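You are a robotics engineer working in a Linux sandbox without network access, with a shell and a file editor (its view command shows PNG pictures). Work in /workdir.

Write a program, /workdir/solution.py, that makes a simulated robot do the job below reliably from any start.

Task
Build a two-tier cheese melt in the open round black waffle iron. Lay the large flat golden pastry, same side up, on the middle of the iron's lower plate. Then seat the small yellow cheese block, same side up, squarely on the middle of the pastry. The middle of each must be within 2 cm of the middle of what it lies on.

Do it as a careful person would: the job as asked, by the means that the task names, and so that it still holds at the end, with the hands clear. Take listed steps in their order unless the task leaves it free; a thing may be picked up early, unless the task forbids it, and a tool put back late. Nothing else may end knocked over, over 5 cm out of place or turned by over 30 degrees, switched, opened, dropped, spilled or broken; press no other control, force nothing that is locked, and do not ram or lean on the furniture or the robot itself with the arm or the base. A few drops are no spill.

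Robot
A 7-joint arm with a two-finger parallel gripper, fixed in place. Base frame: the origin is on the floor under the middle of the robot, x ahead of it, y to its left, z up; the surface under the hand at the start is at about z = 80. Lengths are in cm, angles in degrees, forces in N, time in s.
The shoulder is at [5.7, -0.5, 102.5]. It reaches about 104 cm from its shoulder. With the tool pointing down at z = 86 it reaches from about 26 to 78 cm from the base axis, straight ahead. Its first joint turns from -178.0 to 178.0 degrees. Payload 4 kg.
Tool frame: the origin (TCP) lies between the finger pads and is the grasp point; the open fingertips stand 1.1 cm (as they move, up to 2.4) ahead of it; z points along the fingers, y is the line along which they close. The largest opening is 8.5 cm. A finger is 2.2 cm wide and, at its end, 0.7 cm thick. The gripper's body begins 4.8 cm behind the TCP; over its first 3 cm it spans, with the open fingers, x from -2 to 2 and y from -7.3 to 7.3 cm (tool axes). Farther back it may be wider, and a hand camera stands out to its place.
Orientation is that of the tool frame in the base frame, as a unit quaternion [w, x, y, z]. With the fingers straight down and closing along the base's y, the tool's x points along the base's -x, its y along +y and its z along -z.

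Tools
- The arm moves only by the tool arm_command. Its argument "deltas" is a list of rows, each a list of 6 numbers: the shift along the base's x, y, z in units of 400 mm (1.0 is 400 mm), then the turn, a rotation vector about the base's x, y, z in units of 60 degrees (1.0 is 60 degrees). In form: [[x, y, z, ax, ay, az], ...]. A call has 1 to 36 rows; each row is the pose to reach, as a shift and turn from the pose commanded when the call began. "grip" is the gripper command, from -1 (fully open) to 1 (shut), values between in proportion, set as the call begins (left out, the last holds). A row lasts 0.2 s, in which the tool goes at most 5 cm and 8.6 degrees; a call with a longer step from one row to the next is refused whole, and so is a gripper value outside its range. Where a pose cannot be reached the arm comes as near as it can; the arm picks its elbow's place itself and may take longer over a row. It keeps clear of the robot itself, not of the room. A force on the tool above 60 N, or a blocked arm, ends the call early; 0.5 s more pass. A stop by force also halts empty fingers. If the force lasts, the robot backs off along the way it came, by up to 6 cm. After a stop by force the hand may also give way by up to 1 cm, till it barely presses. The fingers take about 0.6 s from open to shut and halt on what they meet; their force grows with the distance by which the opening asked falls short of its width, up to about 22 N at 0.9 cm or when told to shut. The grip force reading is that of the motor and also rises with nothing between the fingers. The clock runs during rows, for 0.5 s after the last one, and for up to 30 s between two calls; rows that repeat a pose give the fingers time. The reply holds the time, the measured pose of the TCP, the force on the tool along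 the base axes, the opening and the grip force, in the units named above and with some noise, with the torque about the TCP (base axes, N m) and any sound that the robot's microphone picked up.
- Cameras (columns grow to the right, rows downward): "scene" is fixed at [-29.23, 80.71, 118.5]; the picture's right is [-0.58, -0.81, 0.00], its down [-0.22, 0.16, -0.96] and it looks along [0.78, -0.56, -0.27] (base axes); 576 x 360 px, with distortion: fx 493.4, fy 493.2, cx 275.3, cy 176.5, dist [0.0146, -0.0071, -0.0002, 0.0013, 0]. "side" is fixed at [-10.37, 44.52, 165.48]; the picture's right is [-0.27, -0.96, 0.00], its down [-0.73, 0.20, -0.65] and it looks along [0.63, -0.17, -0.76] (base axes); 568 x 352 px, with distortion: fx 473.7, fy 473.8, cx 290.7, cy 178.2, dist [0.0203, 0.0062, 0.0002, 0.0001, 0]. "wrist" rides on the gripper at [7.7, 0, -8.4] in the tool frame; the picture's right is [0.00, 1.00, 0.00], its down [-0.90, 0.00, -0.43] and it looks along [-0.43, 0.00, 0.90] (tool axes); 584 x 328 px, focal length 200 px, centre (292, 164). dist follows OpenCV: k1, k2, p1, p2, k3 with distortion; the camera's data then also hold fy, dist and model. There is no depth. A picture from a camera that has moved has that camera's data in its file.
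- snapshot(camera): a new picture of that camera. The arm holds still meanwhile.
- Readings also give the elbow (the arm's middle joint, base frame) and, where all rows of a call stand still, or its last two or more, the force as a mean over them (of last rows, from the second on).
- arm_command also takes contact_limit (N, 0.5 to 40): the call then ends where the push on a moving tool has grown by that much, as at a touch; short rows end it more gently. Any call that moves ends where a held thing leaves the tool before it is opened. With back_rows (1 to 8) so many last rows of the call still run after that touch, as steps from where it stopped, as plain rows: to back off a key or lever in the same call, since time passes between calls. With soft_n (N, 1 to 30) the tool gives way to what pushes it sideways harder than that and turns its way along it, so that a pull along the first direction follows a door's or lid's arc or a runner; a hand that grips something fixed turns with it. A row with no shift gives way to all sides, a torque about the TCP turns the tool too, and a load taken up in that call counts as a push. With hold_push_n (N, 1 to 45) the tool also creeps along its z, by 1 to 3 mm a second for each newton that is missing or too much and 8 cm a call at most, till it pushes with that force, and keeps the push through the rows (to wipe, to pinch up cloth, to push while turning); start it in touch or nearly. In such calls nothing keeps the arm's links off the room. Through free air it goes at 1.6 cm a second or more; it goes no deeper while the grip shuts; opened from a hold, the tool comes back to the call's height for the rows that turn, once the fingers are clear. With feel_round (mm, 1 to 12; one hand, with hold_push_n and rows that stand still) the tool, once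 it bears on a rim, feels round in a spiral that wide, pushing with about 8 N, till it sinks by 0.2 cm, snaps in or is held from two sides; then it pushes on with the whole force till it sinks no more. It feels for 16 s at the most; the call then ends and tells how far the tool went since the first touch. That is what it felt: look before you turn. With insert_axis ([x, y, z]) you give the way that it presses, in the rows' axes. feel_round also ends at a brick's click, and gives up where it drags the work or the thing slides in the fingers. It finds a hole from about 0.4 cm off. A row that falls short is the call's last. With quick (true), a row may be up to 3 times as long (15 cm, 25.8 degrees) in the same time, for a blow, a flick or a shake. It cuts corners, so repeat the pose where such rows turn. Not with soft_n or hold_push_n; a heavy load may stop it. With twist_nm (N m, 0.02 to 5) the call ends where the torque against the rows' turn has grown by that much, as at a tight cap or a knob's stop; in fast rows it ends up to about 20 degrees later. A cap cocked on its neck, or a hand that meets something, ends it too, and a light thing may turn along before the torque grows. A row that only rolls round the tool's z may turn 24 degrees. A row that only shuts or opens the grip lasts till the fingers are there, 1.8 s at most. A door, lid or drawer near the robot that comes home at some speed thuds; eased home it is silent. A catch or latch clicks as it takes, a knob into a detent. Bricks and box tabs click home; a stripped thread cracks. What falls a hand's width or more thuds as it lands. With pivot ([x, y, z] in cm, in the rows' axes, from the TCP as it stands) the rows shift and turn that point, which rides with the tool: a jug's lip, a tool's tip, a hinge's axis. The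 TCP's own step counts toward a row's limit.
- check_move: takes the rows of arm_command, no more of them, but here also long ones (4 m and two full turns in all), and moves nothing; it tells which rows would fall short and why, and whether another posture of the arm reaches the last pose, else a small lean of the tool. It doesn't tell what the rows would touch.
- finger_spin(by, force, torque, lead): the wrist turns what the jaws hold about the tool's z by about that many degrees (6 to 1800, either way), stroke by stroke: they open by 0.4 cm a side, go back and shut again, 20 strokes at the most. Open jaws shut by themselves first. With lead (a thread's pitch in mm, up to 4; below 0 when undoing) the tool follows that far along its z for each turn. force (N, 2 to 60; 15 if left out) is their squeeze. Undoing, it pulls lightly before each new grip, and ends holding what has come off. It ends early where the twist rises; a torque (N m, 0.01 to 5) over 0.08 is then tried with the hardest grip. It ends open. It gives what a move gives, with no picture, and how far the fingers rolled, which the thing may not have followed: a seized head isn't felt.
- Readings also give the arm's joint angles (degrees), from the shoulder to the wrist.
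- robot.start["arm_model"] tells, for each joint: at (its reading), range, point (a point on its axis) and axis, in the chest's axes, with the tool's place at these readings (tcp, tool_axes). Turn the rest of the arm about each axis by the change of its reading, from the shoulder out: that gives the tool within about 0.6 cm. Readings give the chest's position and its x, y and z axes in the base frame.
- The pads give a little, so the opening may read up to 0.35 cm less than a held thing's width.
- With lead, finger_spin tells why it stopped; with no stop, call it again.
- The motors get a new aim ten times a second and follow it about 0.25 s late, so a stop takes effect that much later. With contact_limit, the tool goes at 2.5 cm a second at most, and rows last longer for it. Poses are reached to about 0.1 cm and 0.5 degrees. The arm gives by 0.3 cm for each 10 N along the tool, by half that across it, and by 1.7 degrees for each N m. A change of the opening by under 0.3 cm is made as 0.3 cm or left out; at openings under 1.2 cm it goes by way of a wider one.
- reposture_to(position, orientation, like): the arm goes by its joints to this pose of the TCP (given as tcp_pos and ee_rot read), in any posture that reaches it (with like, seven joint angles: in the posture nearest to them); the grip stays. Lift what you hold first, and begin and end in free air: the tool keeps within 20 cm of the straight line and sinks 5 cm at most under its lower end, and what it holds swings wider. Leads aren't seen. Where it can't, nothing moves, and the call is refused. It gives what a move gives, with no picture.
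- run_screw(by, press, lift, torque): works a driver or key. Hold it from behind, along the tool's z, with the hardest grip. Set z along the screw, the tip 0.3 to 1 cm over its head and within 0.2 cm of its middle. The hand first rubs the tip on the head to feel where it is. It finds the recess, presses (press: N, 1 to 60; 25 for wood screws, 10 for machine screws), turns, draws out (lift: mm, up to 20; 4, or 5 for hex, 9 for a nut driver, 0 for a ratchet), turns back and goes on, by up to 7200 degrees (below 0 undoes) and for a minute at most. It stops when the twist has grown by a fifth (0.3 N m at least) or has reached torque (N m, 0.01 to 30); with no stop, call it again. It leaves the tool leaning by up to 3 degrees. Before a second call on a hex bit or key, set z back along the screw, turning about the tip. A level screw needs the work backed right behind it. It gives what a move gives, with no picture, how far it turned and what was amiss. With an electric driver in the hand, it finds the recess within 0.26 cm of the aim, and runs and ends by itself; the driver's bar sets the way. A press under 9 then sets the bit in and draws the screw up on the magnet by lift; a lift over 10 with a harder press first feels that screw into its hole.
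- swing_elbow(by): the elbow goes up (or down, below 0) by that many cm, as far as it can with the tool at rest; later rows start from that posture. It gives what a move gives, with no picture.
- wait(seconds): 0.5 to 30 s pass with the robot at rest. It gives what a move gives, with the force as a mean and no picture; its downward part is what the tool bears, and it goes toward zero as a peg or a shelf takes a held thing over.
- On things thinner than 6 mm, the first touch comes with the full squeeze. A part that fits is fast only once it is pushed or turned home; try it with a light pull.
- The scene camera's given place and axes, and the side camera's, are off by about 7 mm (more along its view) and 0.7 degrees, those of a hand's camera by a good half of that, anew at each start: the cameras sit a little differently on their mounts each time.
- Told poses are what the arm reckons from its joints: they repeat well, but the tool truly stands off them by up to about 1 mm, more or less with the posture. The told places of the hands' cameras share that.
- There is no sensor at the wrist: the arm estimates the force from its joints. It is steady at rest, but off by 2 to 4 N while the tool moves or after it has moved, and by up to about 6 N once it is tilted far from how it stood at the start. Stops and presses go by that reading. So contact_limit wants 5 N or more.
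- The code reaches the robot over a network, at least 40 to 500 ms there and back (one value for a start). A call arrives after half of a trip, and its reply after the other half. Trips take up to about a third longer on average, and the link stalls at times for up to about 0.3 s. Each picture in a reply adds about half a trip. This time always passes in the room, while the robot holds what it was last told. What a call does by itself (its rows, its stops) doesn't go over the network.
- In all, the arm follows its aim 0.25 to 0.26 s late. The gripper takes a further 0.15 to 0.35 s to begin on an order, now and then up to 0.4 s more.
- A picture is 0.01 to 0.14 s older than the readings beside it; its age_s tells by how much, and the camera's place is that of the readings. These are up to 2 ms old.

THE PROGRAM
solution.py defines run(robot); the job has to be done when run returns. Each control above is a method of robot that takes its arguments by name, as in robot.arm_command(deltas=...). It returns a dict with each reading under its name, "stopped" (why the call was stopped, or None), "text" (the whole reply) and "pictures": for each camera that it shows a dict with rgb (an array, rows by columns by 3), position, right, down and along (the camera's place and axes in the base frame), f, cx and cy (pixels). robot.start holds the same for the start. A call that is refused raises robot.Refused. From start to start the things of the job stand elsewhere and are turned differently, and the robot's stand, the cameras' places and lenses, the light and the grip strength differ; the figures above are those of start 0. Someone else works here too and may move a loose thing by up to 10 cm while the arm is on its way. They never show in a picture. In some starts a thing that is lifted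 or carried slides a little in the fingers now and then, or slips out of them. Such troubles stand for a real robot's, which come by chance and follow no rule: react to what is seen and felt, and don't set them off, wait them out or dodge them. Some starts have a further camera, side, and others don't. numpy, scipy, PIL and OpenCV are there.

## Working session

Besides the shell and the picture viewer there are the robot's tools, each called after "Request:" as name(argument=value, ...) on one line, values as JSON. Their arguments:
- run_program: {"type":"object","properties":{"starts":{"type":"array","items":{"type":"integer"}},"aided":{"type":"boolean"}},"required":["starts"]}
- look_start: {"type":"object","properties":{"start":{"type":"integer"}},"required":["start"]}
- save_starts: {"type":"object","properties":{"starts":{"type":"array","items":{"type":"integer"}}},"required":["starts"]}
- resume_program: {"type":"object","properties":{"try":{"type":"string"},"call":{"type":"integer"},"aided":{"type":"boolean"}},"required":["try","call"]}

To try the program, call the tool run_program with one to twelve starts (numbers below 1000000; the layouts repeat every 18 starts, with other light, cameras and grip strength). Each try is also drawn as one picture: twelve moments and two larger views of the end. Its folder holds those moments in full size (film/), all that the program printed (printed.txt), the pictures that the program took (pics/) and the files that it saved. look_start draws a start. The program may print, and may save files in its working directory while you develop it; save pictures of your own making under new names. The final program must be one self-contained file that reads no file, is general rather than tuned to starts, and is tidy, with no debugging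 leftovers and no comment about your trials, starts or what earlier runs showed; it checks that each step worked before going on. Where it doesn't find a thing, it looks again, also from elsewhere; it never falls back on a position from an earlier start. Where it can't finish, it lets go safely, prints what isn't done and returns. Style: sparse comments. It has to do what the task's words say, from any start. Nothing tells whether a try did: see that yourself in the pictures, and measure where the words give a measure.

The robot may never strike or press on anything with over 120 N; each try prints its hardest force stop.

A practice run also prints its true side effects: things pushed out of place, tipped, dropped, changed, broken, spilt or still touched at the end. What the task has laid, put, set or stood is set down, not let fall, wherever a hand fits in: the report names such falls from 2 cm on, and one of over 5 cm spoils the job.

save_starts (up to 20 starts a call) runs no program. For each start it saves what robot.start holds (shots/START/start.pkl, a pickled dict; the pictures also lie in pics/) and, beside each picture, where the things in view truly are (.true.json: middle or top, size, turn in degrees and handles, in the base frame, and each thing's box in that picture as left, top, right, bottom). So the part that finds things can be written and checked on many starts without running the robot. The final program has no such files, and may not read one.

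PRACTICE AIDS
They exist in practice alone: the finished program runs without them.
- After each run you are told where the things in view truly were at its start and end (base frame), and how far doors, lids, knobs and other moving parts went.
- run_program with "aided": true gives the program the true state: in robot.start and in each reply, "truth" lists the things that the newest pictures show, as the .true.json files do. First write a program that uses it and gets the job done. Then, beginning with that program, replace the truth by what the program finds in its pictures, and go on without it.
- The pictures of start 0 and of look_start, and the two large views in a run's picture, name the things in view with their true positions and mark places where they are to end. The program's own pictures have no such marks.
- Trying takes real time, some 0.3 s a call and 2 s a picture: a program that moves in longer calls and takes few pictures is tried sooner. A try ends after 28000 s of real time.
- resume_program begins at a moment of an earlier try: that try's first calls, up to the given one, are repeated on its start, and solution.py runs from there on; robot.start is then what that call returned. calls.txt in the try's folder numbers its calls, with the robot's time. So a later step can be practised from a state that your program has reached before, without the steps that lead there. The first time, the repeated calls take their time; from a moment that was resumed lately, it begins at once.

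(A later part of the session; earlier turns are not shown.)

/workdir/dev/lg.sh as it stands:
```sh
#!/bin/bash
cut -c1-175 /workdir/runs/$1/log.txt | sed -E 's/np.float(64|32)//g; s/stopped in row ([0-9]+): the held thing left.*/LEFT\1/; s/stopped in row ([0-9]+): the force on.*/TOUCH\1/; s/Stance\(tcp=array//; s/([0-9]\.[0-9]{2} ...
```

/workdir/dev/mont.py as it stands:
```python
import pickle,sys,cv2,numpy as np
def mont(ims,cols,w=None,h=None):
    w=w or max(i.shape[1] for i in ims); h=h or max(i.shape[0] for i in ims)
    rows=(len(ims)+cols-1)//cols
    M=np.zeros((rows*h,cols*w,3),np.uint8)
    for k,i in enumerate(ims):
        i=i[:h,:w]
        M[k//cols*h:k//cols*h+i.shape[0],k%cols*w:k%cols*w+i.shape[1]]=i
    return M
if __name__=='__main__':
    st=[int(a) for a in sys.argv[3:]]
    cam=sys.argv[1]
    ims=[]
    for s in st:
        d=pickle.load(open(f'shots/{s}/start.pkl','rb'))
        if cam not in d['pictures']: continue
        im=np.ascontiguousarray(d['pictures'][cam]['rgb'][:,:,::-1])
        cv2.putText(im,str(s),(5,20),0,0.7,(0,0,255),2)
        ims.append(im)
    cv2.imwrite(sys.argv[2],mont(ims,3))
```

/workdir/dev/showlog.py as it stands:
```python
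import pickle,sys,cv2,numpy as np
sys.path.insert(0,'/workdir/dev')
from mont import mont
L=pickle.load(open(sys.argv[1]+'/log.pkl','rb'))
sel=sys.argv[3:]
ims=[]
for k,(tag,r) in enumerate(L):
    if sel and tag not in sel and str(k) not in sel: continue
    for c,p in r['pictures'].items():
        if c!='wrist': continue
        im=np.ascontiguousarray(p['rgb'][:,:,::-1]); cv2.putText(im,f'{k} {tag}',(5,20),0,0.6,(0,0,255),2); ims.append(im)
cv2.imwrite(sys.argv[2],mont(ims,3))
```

```bash
cd /workdir; dev/lg.sh 012_start45 1 260; ls runs/012_start45
```

```text
survey 2.8 [33.06, 35.03, 115.97] F [-0.4, -0.3, -0.5] o 8.52 0.1 j7 130.0  
  pic 1 survey
    mount_shift (array([ 0.3 , -0.22, -0.38]), (0.94))
    spot pastry [36.46 72.68 81.1 ] yaw 89.5 tilt 0 fit 0.97
    spot cheese block [34.68 33.79 81.75] yaw 52.7 tilt 0 fit 0.98
find_iron 8.2 [52.46, 26.79, 107.0] F [-0.4, -1.2, -1.2] o 8.52 0.1 j7 154.3  
  pic 2 find_iron
    refine_iron Iron(centre=array([63.4 , 26.89, 84.1 ]), heading=(-0.5))
    spot_pail [65.9  47.19 80.  ]
    choose_grasp ([36.45, 71.96, 82.35]), yaw=(-90.52), lean=30)
travel 14.1 [36.45, 72.07, 93.35] F [0.5, -0.7, -1.4] o 8.52 0.1 j7 45.4  
  pic 3 aim
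    spot pastry [36.7  72.61 81.1 ] yaw 90.1 tilt 0 fit 0.95
    choose_grasp ([36.7 , 71.88, 82.35]), yaw=(-89.90), lean=30)
grip 16.6 [36.42, 71.99, 93.38] F [-0.6, -0.3, -1.2] o 8.52 0.1 j7 45.8  
descend 20.4 [36.65, 71.8, 87.35] F [-0.3, -1.2, -1.0] o 8.52 0.2 j7 50.6  
  pic 4 descend
    spot pastry [43.27 69.5  81.1 ] yaw 100.9 tilt 0 fit 0.91
    choose_grasp ([43.4 , 68.79, 82.35]), yaw=(-79.13), lean=30)
travel 22.9 [43.48, 68.81, 93.38] F [0.0, 0.2, -1.6] o 8.52 0.1 j7 60.8  
  pic 5 aim
    spot pastry [43.26 69.55 81.1 ] yaw 99.2 tilt 0 fit 0.94
    choose_grasp ([43.37, 68.83, 82.35]), yaw=(-80.78), lean=30)
grip 25.4 [43.45, 68.83, 93.38] F [-0.6, -0.7, -2.3] o 8.52 0.1 j7 60.7  
descend 29.2 [43.39, 68.87, 87.32] F [0.8, -0.9, -0.8] o 8.52 0.0 j7 63.8  
  pic 6 descend
    spot pastry [43.27 69.53 81.1 ] yaw 99.7 tilt 0 fit 0.93
descend 33.3 [43.34, 68.8, 82.36] F [-0.1, 0.9, -1.1] o 8.52 0.0 j7 68.2  
  pic 7 descend
    spot pastry [43.3  69.5  81.09] yaw 101.1 tilt 0 fit 0.86
grip 36.2 [43.34, 68.8, 82.4] F [-0.2, 0.9, -0.1] o 6.56 0.9 j7 68.2  
grip 38.1 [43.38, 68.81, 82.36] F [0.1, -0.3, -1.9] o 6.72 5.0 j7 67.7 LEFT3
grip 40.1 [43.41, 68.8, 82.46] F [-0.6, -1.5, 1.3] o 5.52 7.0 j7 67.8  
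carry 41.7 [43.34, 68.78, 83.87] F [-0.6, 0.3, -2.7] o 5.52 6.1 j7 66.6  
carry 43.2 [43.47, 68.79, 87.81] F [-0.7, -0.3, -1.4] o 5.52 6.4 j7 64.1  
carry 45.2 [41.87, 68.8, 87.78] F [0.4, 0.1, -2.9] o 5.52 6.1 j7 63.8  
carry 49.9 [42.32, 27.11, 87.65] F [0.0, -0.4, -1.1] o 5.48 6.2 j7 0.8  
carry 51.4 [44.43, 26.99, 90.07] F [-0.3, -1.6, -1.1] o 5.48 6.3 j7 -0.7  
carry 53.2 [48.63, 27.17, 90.34] F [-0.5, 0.3, -2.7] o 5.52 6.5 j7 2.0 LEFT4
carry 55.6 [57.81, 26.88, 90.51] F [-0.1, -1.2, 6.0] o 5.6 3.4 j7 5.3  
rest 57.1 [57.73, 26.95, 90.13] F [-0.4, 0.0, 2.4] o 5.56 0.1 j7 5.6  
rest 58.5 [57.69, 26.95, 90.09] F [-0.3, 0.1, 2.5] o 5.56 0.0 j7 5.6  
grip 60.6 [57.7, 26.94, 90.07] F [-0.5, 0.1, 1.6] o 8.52 0.1 j7 5.6  
withdraw 62.6 [57.66, 26.94, 99.97] F [-0.4, -1.6, -0.7] o 8.52 0.0 j7 -1.2  
  pic 8 transfer
    spot pastry [56.86 23.26 85.2 ] yaw 143.6 tilt 0 fit 0.97
    choose_grasp ([56.28, 23.69, 86.45]), yaw=(-216.40), lean=30)
travel 65.7 [56.27, 23.64, 97.43] F [0.8, -1.0, -1.8] o 8.52 0.1 j7 -37.8  
  pic 9 aim
    spot pastry [56.96 23.64 85.2 ] yaw 141.4 tilt 0 fit 0.85
    choose_grasp ([56.96, 23.64, 86.16]), yaw=(-218.63), lean=0)
travel 68.6 [56.98, 23.7, 97.21] F [0.6, -0.2, -2.4] o 8.52 0.1 j7 -33.1  
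  pic 10 aim
    spot pastry [56.66 23.84 85.2 ] yaw 143.7 tilt 0 fit 0.96
    choose_grasp ([56.66, 23.84, 86.16]), yaw=(-216.33), lean=0)
grip 71.1 [56.97, 23.7, 97.21] F [0.6, -0.2, -2.3] o 8.52 0.1 j7 -33.0  
descend 74.9 [56.63, 23.86, 91.12] F [-0.2, -0.3, 0.1] o 8.52 0.0 j7 -27.8  
  pic 11 descend
    spot pastry [56.6  23.84 85.2 ] yaw 144.5 tilt 0 fit 0.88
descend 79.0 [56.67, 23.81, 86.14] F [-0.4, -0.7, -1.2] o 8.52 0.1 j7 -25.2  
  pic 12 descend
    spot pastry [56.51 23.89 85.2 ] yaw 144.0 tilt 0 fit 0.79
grip 82.0 [56.68, 23.83, 86.17] F [-0.4, -0.7, -1.1] o 6.56 0.6 j7 -25.2  
grip 83.8 [56.69, 23.81, 86.13] F [-0.3, -1.3, -0.7] o 7.08 0.1 j7 -25.2 LEFT3
grip 85.8 [56.72, 23.84, 86.2] F [1.0, -0.5, 1.1] o 5.48 5.2 j7 -25.2  
carry 87.5 [56.73, 23.77, 87.63] F [-0.9, -0.4, -2.3] o 5.48 5.5 j7 -25.9  
carry 88.9 [56.62, 23.87, 91.44] F [0.5, 0.0, -3.4] o 5.6 10.0 j7 -27.6  
carry 91.1 [41.42, 23.92, 91.62] F [-0.1, -0.2, -1.3] o 5.48 5.5 j7 -26.4  
carry 96.8 [42.19, 26.38, 91.5] F [-0.8, 0.3, -3.3] o 5.48 5.6 j7 111.3  
carry 99.3 [42.34, 27.12, 91.47] F [0.4, -0.2, -1.4] o 5.48 5.4 j7 152.8  
carry 100.6 [44.45, 26.97, 89.64] F [-0.5, -1.0, -2.4] o 5.48 5.4 j7 154.4  
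carry 102.9 [58.19, 26.95, 89.63] F [0.0, 0.6, -2.2] o 5.48 5.6 j7 161.2  
  pic 13 deliver
    held_pose [57.81 27.04 88.37] yaw -0.7 tilt 17 fit 0.92
    refine_iron Iron(centre=array([63.48, 26.57, 84.1 ]), heading=(-0.5))
    target (array([63.48, 26.57, 84.1 ]), (-0.5))
carry 105.5 [63.86, 26.43, 89.64] F [0.4, -0.7, -0.4] o 5.48 5.5 j7 162.1  
  pic 14 deliver
    held_pose [63.52 26.43 88.35] yaw -2.2 tilt 16 fit 0.94
    refine_iron Iron(centre=array([63.52, 26.57, 84.1 ]), heading=(-0.5))
    target (array([63.52, 26.57, 84.1 ]), (-0.5))
lower 107.5 [63.91, 26.61, 89.67] F [-0.4, -1.1, -1.8] o 5.48 5.8 j7 162.0  
lower 109.5 [63.88, 26.58, 87.59] F [-0.5, -1.7, -2.1] o 5.48 5.1 j7 162.7  
lower 112.4 [63.82, 26.52, 86.26] F [0.5, -1.7, -0.2] o 5.48 6.0 j7 163.1  
grip 114.6 [63.82, 26.53, 86.26] F [0.3, -0.9, -1.1] o 8.52 0.2 j7 163.1  
withdraw 116.8 [63.84, 26.49, 97.27] F [-0.5, -0.7, -1.7] o 8.52 0.1 j7 160.6  
travel 118.0 [61.56, 26.54, 100.03] F [-0.7, -0.8, -0.8] o 8.52 0.0 j7 161.1  
  pic 15 inspect
    refine_iron Iron(centre=array([63.44, 26.69, 84.1 ]), heading=(-0.5))
    spot pastry [63.46 26.81 85.2 ] yaw -1.9 tilt 0 fit 0.96
    spot cheese block None
    choose_grasp ([34.68, 33.79, 82.75]), yaw=(-37.25), lean=0)
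travel 122.8 [34.65, 33.88, 93.74] F [-1.1, -0.4, -1.1] o 8.52 0.1 j7 104.0  
  pic 16 aim
    spot cheese block [34.68 33.6  81.75] yaw -127.1 tilt 0 fit 0.99
    choose_grasp ([34.68, 33.6 , 82.75]), yaw=(-37.07), lean=0)
grip 125.9 [34.68, 33.86, 93.76] F [-0.9, -0.8, -1.1] o 7.04 0.1 j7 104.3  
descend 129.7 [34.63, 33.62, 87.78] F [-0.9, -0.2, -0.5] o 7.04 0.2 j7 107.1  
  pic 17 descend
    spot cheese block [34.63 33.55 81.75] yaw 52.6 tilt 0 fit 1.00
descend 134.1 [34.65, 33.54, 82.72] F [-0.5, -0.8, -1.4] o 7.04 0.0 j7 109.8  
  pic 18 descend
    spot cheese block [34.59 33.6  81.75] yaw 53.3 tilt 0 fit 0.98
grip 137.5 [34.62, 33.55, 82.76] F [-0.1, -0.7, -0.8] o 4.96 12.1 j7 110.2  
carry 139.1 [34.61, 33.51, 84.28] F [-1.1, 0.1, -2.3] o 4.96 11.5 j7 109.3  
carry 140.5 [34.65, 33.55, 88.04] F [0.2, -0.5, -2.3] o 4.96 12.0 j7 108.1  
carry 142.9 [42.42, 26.92, 88.07] F [-2.0, -0.6, -2.1] o 4.96 11.8 j7 151.1  
carry 144.3 [44.41, 26.8, 91.32] F [-0.3, -0.7, -1.8] o 4.96 11.9 j7 151.6  
carry 146.3 [56.14, 26.89, 91.25] F [0.0, -0.1, -0.5] o 4.72 0.0 j7 157.6 LEFT6
rest 147.8 [56.12, 26.87, 91.23] F [-0.3, -0.5, -1.5] o 4.72 0.0 j7 157.6  
rest 149.3 [56.13, 26.86, 91.23] F [-0.3, -0.6, -1.5] o 4.72 0.0 j7 157.6  
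grip 151.5 [56.12, 26.87, 91.23] F [-0.3, -0.6, -1.5] o 8.52 0.1 j7 157.6  
withdraw 153.5 [56.13, 26.91, 100.02] F [-0.9, -0.3, -0.6] o 8.52 0.1 j7 155.8  
  pic 19 transfer
    spot cheese block [49.51 26.78 81.75] yaw 179.6 tilt 0 fit 0.72
    choose_grasp ([49.51, 26.78, 82.75]), yaw=(-0.36), lean=0)
travel 156.4 [49.5, 26.76, 93.74] F [-1.1, -0.8, -0.3] o 8.52 0.2 j7 155.3  
  pic 20 aim
    spot cheese block [49.19 26.81 81.75] yaw -89.5 tilt 0 fit 0.96
    choose_grasp ([49.19, 26.81, 82.75]), yaw=(0.47), lean=0)
grip 159.7 [49.52, 26.77, 93.75] F [-0.9, -0.1, -0.3] o 7.0 0.1 j7 155.3  
descend 163.5 [49.21, 26.83, 87.69] F [-0.1, -0.4, -1.2] o 7.0 0.1 j7 156.5  
  pic 21 descend
    spot cheese block [49.45 26.88 81.75] yaw 94.9 tilt 0 fit 0.85
descend 167.6 [49.43, 26.86, 82.76] F [0.5, -0.9, -0.6] o 7.0 0.1 j7 161.2  
  pic 22 descend
    spot cheese block [49.64 26.72 81.75] yaw -89.5 tilt 0 fit 0.84
grip 171.1 [49.46, 26.84, 82.81] F [0.2, -1.2, -0.2] o 5.0 12.7 j7 161.2  
carry 172.7 [49.45, 26.9, 84.31] F [-0.9, -0.4, -2.0] o 5.0 12.3 j7 161.9  
carry 174.2 [49.43, 26.81, 88.13] F [-0.2, -0.4, -2.8] o 5.0 12.0 j7 160.5  
carry 175.8 [42.44, 26.85, 88.07] F [-0.8, -0.1, -1.2] o 5.0 12.1 j7 151.0  
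carry 177.2 [44.49, 26.88, 91.44] F [0.1, -0.2, -2.4] o 5.0 12.3 j7 151.0  
carry 179.5 [58.24, 26.88, 91.3] F [-0.4, -0.3, -2.1] o 5.0 12.1 j7 157.6  
  pic 23 deliver
    held_pose [57.8  26.9  90.63] yaw -92.4 tilt 6 fit 0.87
    refine_iron Iron(centre=array([63.52, 26.57, 84.1 ]), heading=(-0.5))
    target None
carry 182.2 [63.35, 26.76, 91.27] F [-0.2, -1.0, -2.5] o 5.0 11.9 j7 159.0  
  pic 24 deliver
    held_pose [62.99 26.77 90.54] yaw -91.2 tilt 2 fit 0.96
    refine_iron Iron(centre=array([63.52, 26.57, 84.1 ]), heading=(-0.5))
    target (array([63.46, 26.81, 86.2 ]), (-1.94))
lower 184.2 [63.77, 26.85, 91.36] F [-0.2, -1.0, -1.7] o 5.0 12.1 j7 159.0  
lower 186.0 [63.88, 26.78, 90.37] F [0.6, -1.5, -1.1] o 5.0 12.4 j7 159.1  
lower 188.9 [63.83, 26.83, 89.1] F [-0.2, -0.7, -1.9] o 5.0 12.4 j7 158.9  
grip 190.9 [63.81, 26.82, 89.02] F [-0.8, 0.2, -1.3] o 7.0 0.1 j7 158.9  
withdraw 193.2 [63.78, 26.8, 100.04] F [-0.8, -0.8, -1.0] o 7.0 0.0 j7 157.7  
travel 194.5 [61.55, 26.58, 100.05] F [-0.3, -0.1, -0.8] o 7.0 0.0 j7 158.8  
  pic 25 inspect
    refine_iron Iron(centre=array([63.44, 26.65, 84.1 ]), heading=(-0.5))
    spot pastry [63.49 26.87 85.2 ] yaw 0.0 tilt 0 fit 0.95
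    spot cheese block [63.86 27.12 87.95] yaw 89.3 tilt 0 fit 0.92
grip 197.4 [61.57, 26.59, 100.06] F [-0.7, 0.1, 0.3] o 8.52 0.1 j7 158.8  
travel 199.3 [51.35, 26.77, 106.03] F [-1.0, -0.2, -0.5] o 8.52 0.1 j7 154.7  
calls.txt
film
film.png
log.pkl
log.txt
pics
printed.txt
solution.py
```

```bash
cd /workdir; python3 dev/showlog.py runs/012_start45 /tmp/a.png 7 8 10 13 14 15 19 20 22 24 25; cat runs/012_start45/printed.txt; cat runs/012_start45/calls.txt | head -30
```

```text
The pastry slipped out of the fingers; picking it up again.
The cheese block slipped out of the fingers; picking it up again.
The pastry is in place.
The cheese block is in place.
1 2.8 s arm_command
2 3.4 s snapshot
3 8.2 s arm_command
4 8.7 s snapshot
5 14.1 s arm_command
6 14.6 s snapshot
7 16.6 s arm_command
8 20.4 s arm_command
9 20.8 s snapshot
10 22.9 s arm_command
11 23.4 s snapshot
12 25.4 s arm_command
13 29.2 s arm_command
14 29.9 s snapshot
15 33.3 s arm_command
16 33.9 s snapshot
17 36.2 s arm_command
18 38.1 s arm_command
19 40.1 s arm_command
20 41.7 s arm_command
21 43.2 s arm_command
22 45.2 s arm_command
23 49.9 s arm_command
24 51.4 s arm_command
25 53.2 s arm_command
26 55.6 s arm_command
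27 57.1 s wait
28 58.5 s wait
29 60.6 s arm_command
30 62.6 s arm_command
```

View /tmp/a.png

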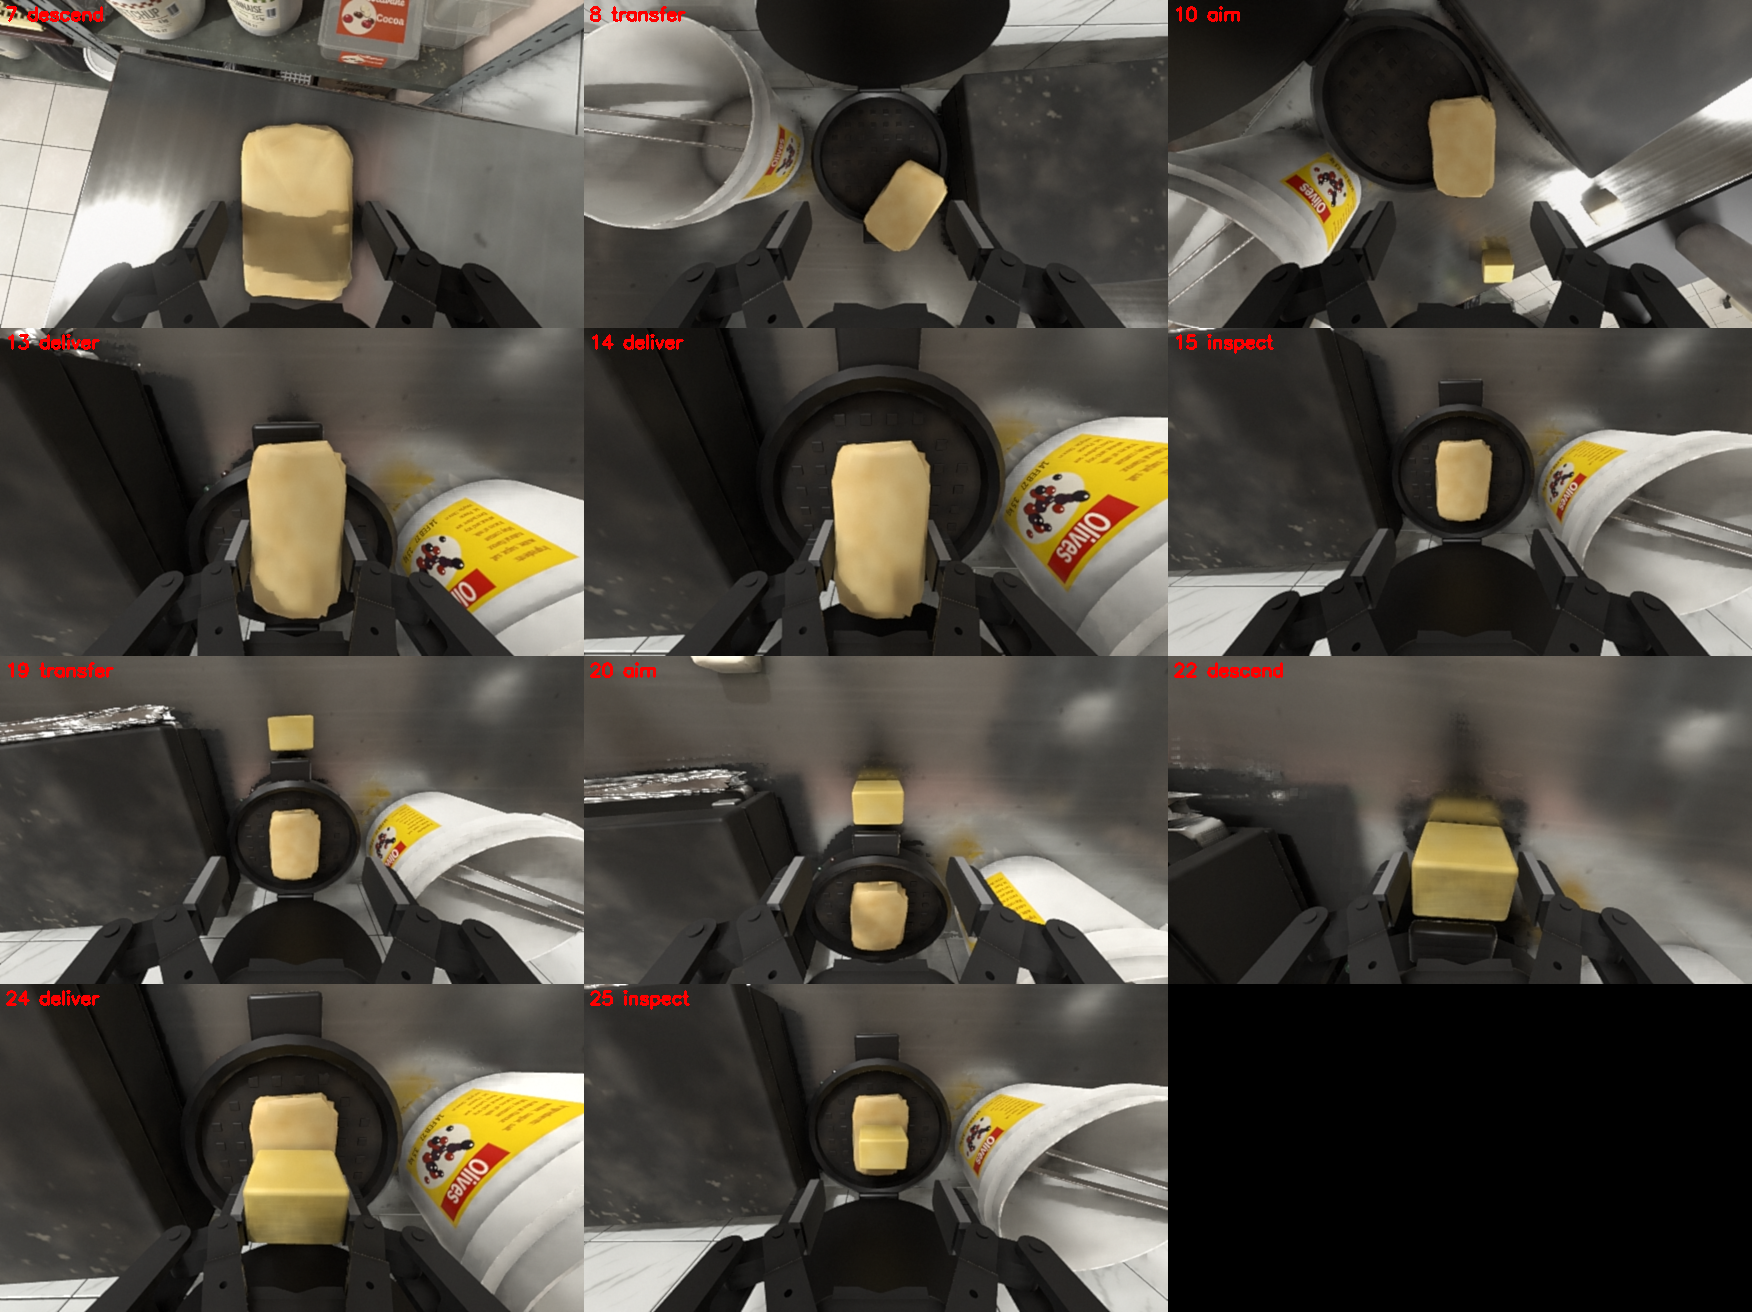

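View /workdir/runs/012_start45/film.png

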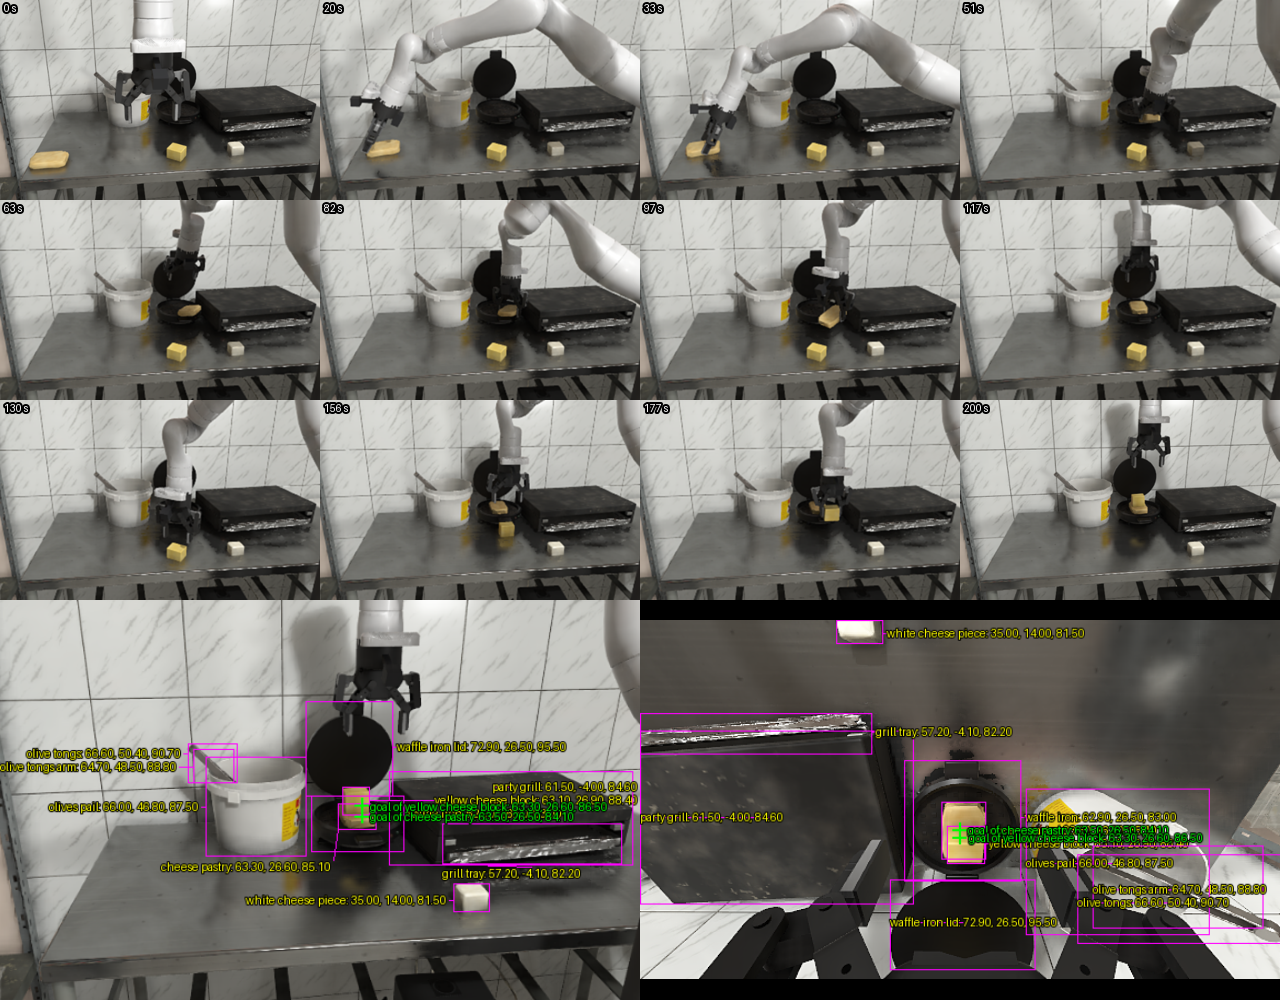

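```bash
cd /workdir; for d in runs/*; do if [ -f $d/log.txt ]; then n=$(grep -c "held thing" $d/log.txt); echo "$d $n"; fi; done; echo; for d in runs/009* runs/010* runs/011* runs/012*; do if grep -q "held thing" $d/log.txt; then echo == $d; dev/lg.sh $(basename $d) | grep -B2 -A1 LEFT | cut -c1-130; fi; done
```

```text
runs/006_start10 2
runs/007_start0 0
runs/007_start10 0
runs/007_start22 0
runs/007_start28 7
runs/008_start12 0
runs/008_start13 0
runs/008_start16 0
runs/008_start17 2
runs/008_start2 4
runs/008_start5 0
runs/008_start7 1
runs/008_start9 0
runs/009_start0 0
runs/009_start4 0
runs/010_start10 1
runs/010_start16 0
runs/010_start2 0
runs/010_start22 0
runs/010_start28 5
runs/010_start7 0
runs/012_start10 0
runs/012_start28 4
runs/012_start37 7
runs/012_start39 0
runs/012_start42 0
runs/012_start45 4
runs/012_start48 0
runs/012_start53 1

== runs/010_start10
carry 30.9 [52.17, 61.0, 83.84] F [2.4, -1.2, -0.6] o 5.73 5.7 j7 69.1  
carry 32.0 [52.12, 60.97, 87.79] F [-1.1, 0.5, -1.8] o 5.73 5.6 j7 66.4  
carry 33.1 [49.3, 61.06, 87.72] F [1.0, 0.4, -1.0] o 5.69 4.0 j7 66.7 LEFT2
carry 34.5 [41.14, 60.82, 87.76] F [0.3, 0.1, -1.8] o 5.69 4.1 j7 66.4  
== runs/010_start28
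  pic 5 approach
    spot pastry [52.28 61.42 81.1 ] yaw 90.7 tilt 0 fit 0.70
grip 26.7 [52.27, 60.66, 82.27] F [-0.1, -1.3, -0.3] o 6.57 0.8 j7 70.0 LEFT3
grip 29.1 [52.31, 60.68, 82.17] F [0.3, -0.7, -0.6] o 6.32 6.8 j7 70.0 LEFT3
rest 30.6 [52.35, 60.68, 82.27] F [0.2, -0.8, -0.9] o 5.8 10.1 j7 70.0  
--
    spot pastry [51.95 51.85 81.1 ] yaw 99.0 tilt 0 fit 0.61
grip 73.1 [52.07, 51.17, 82.32] F [1.3, -1.8, -0.5] o 6.45 1.0 j7 88.7  
grip 75.2 [52.09, 51.12, 82.26] F [1.4, -1.9, -1.4] o 6.32 1.7 j7 88.8 LEFT3
grip 77.7 [52.12, 51.1, 82.24] F [2.3, -2.0, -0.8] o 6.08 2.9 j7 88.8  
grip 78.9 [52.13, 51.04, 82.31] F [2.8, -2.8, 1.1] o 5.89 5.5 j7 88.8 LEFT1
rest 80.3 [52.15, 51.06, 82.4] F [1.5, -2.4, 0.8] o 5.83 5.1 j7 88.7  
carry 82.5 [52.11, 51.06, 83.87] F [0.6, -2.6, -3.1] o 5.64 4.5 j7 87.3  
carry 83.9 [52.16, 51.02, 87.49] F [1.2, -0.5, 0.3] o 5.55 0.0 j7 84.1 LEFT2
rest 85.4 [52.17, 51.02, 87.51] F [0.9, -0.7, 0.3] o 5.55 0.1 j7 84.1  
== runs/012_start28
    spot pastry [52.26 61.42 81.09] yaw 90.5 tilt 0 fit 0.84
grip 26.6 [52.18, 60.75, 82.42] F [0.7, -0.9, 1.2] o 6.45 1.5 j7 68.6  
grip 29.0 [52.22, 60.74, 82.21] F [0.8, -0.7, -1.2] o 6.11 2.1 j7 69.1 LEFT3
grip 31.0 [52.24, 60.77, 82.23] F [1.2, -1.0, 0.6] o 5.64 4.4 j7 69.2  
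--
rest 40.1 [52.19, 60.74, 83.73] F [0.7, -2.1, -2.7] o 5.61 2.2 j7 67.9  
rest 41.5 [52.19, 60.74, 83.73] F [0.7, -2.0, -2.8] o 5.61 2.1 j7 67.9  
grip 43.7 [52.24, 60.74, 83.78] F [0.8, -2.0, -0.4] o 5.36 0.7 j7 67.7 LEFT3
rest 45.2 [52.24, 60.73, 83.78] F [0.7, -2.1, -0.7] o 5.39 1.0 j7 67.6  
rest 46.6 [52.24, 60.73, 83.78] F [0.7, -2.2, -0.7] o 5.39 1.2 j7 67.6  
grip 48.9 [52.24, 60.7, 83.73] F [0.8, -1.8, -0.5] o 5.39 8.9 j7 67.6 LEFT3
carry 50.3 [52.18, 60.75, 87.55] F [0.6, -1.3, -3.1] o 4.99 0.0 j7 64.9 LEFT2
rest 51.9 [52.19, 60.76, 87.55] F [0.5, -1.4, -3.0] o 4.99 0.0 j7 64.9  
== runs/012_start37
    spot pastry [33.   70.99 81.1 ] yaw 89.0 tilt 0 fit 0.83
grip 24.3 [33.08, 70.25, 82.44] F [-0.1, 2.3, -1.1] o 6.55 0.8 j7 51.7  
grip 26.1 [33.08, 70.22, 82.34] F [-3.2, 2.1, -2.8] o 6.25 5.4 j7 51.8 LEFT3
grip 27.8 [33.08, 70.2, 82.32] F [-2.4, 0.4, -2.2] o 5.85 8.6 j7 51.9 LEFT3
carry 29.2 [33.07, 70.17, 83.82] F [-0.4, 1.3, -3.2] o 5.62 1.0 j7 50.5 LEFT3
rest 30.4 [33.08, 70.17, 83.82] F [-0.5, 0.9, -3.3] o 5.62 1.0 j7 50.5  
--
rest 57.4 [44.8, 26.4, 89.87] F [0.2, 0.7, -1.4] o 5.11 4.4 j7 -4.1  
rest 58.6 [44.8, 26.4, 89.88] F [0.1, 0.8, -1.3] o 5.11 4.3 j7 -4.1  
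carry 59.9 [50.9, 26.41, 89.76] F [-0.7, 0.8, -1.1] o 4.88 0.1 j7 1.5 LEFT3
rest 61.1 [50.91, 26.4, 89.81] F [-0.3, 0.8, -1.4] o 4.88 0.0 j7 1.6  
--
    spot pastry [45.52 26.44 81.09] yaw -3.2 tilt 0 fit 0.65
grip 79.1 [45.22, 26.44, 82.17] F [-0.8, 2.3, -0.6] o 6.47 0.0 j7 4.2  
grip 81.2 [45.21, 26.43, 82.1] F [-1.4, 2.2, -1.1] o 6.1 1.2 j7 4.2 LEFT3
grip 83.4 [45.22, 26.43, 82.05] F [-0.9, 3.4, 0.3] o 5.77 2.1 j7 4.1 LEFT3
rest 84.6 [45.22, 26.43, 82.07] F [-0.9, 2.7, 0.3] o 6.03 7.6 j7 4.1  
rest 85.8 [45.21, 26.45, 82.06] F [-1.5, 3.6, -0.1] o 5.62 0.7 j7 4.0  
grip 88.0 [45.21, 26.45, 82.08] F [-1.2, 1.3, 1.1] o 5.48 4.3 j7 3.9 LEFT3
rest 89.2 [45.21, 26.44, 82.09] F [-1.6, 1.1, 0.8] o 5.44 4.0 j7 3.9  
== runs/012_start45
    spot pastry [43.3  69.5  81.09] yaw 101.1 tilt 0 fit 0.86
grip 36.2 [43.34, 68.8, 82.4] F [-0.2, 0.9, -0.1] o 6.56 0.9 j7 68.2  
grip 38.1 [43.38, 68.81, 82.36] F [0.1, -0.3, -1.9] o 6.72 5.0 j7 67.7 LEFT3
grip 40.1 [43.41, 68.8, 82.46] F [-0.6, -1.5, 1.3] o 5.52 7.0 j7 67.8  
--
carry 49.9 [42.32, 27.11, 87.65] F [0.0, -0.4, -1.1] o 5.48 6.2 j7 0.8  
carry 51.4 [44.43, 26.99, 90.07] F [-0.3, -1.6, -1.1] o 5.48 6.3 j7 -0.7  
carry 53.2 [48.63, 27.17, 90.34] F [-0.5, 0.3, -2.7] o 5.52 6.5 j7 2.0 LEFT4
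carry 55.6 [57.81, 26.88, 90.51] F [-0.1, -1.2, 6.0] o 5.6 3.4 j7 5.3  
--
    spot pastry [56.51 23.89 85.2 ] yaw 144.0 tilt 0 fit 0.79
grip 82.0 [56.68, 23.83, 86.17] F [-0.4, -0.7, -1.1] o 6.56 0.6 j7 -25.2  
grip 83.8 [56.69, 23.81, 86.13] F [-0.3, -1.3, -0.7] o 7.08 0.1 j7 -25.2 LEFT3
grip 85.8 [56.72, 23.84, 86.2] F [1.0, -0.5, 1.1] o 5.48 5.2 j7 -25.2  
--
carry 142.9 [42.42, 26.92, 88.07] F [-2.0, -0.6, -2.1] o 4.96 11.8 j7 151.1  
carry 144.3 [44.41, 26.8, 91.32] F [-0.3, -0.7, -1.8] o 4.96 11.9 j7 151.6  
carry 146.3 [56.14, 26.89, 91.25] F [0.0, -0.1, -0.5] o 4.72 0.0 j7 157.6 LEFT6
rest 147.8 [56.12, 26.87, 91.23] F [-0.3, -0.5, -1.5] o 4.72 0.0 j7 157.6  
== runs/012_start53
lower 42.0 [62.83, 31.52, 89.96] F [-1.6, -0.2, -0.6] o 5.64 5.0 j7 -33.5  
lower 43.8 [62.85, 31.58, 87.83] F [-0.4, -0.7, -1.3] o 5.64 5.0 j7 -33.5  
lower 46.3 [62.76, 31.57, 86.77] F [-0.8, 1.4, 2.6] o 5.68 6.6 j7 -34.2 LEFT9
grip 48.2 [62.74, 31.55, 86.76] F [-1.1, 0.8, 0.5] o 8.51 0.1 j7 -34.1  grep: runs/011_start28/log.txt: No such file or directory
```

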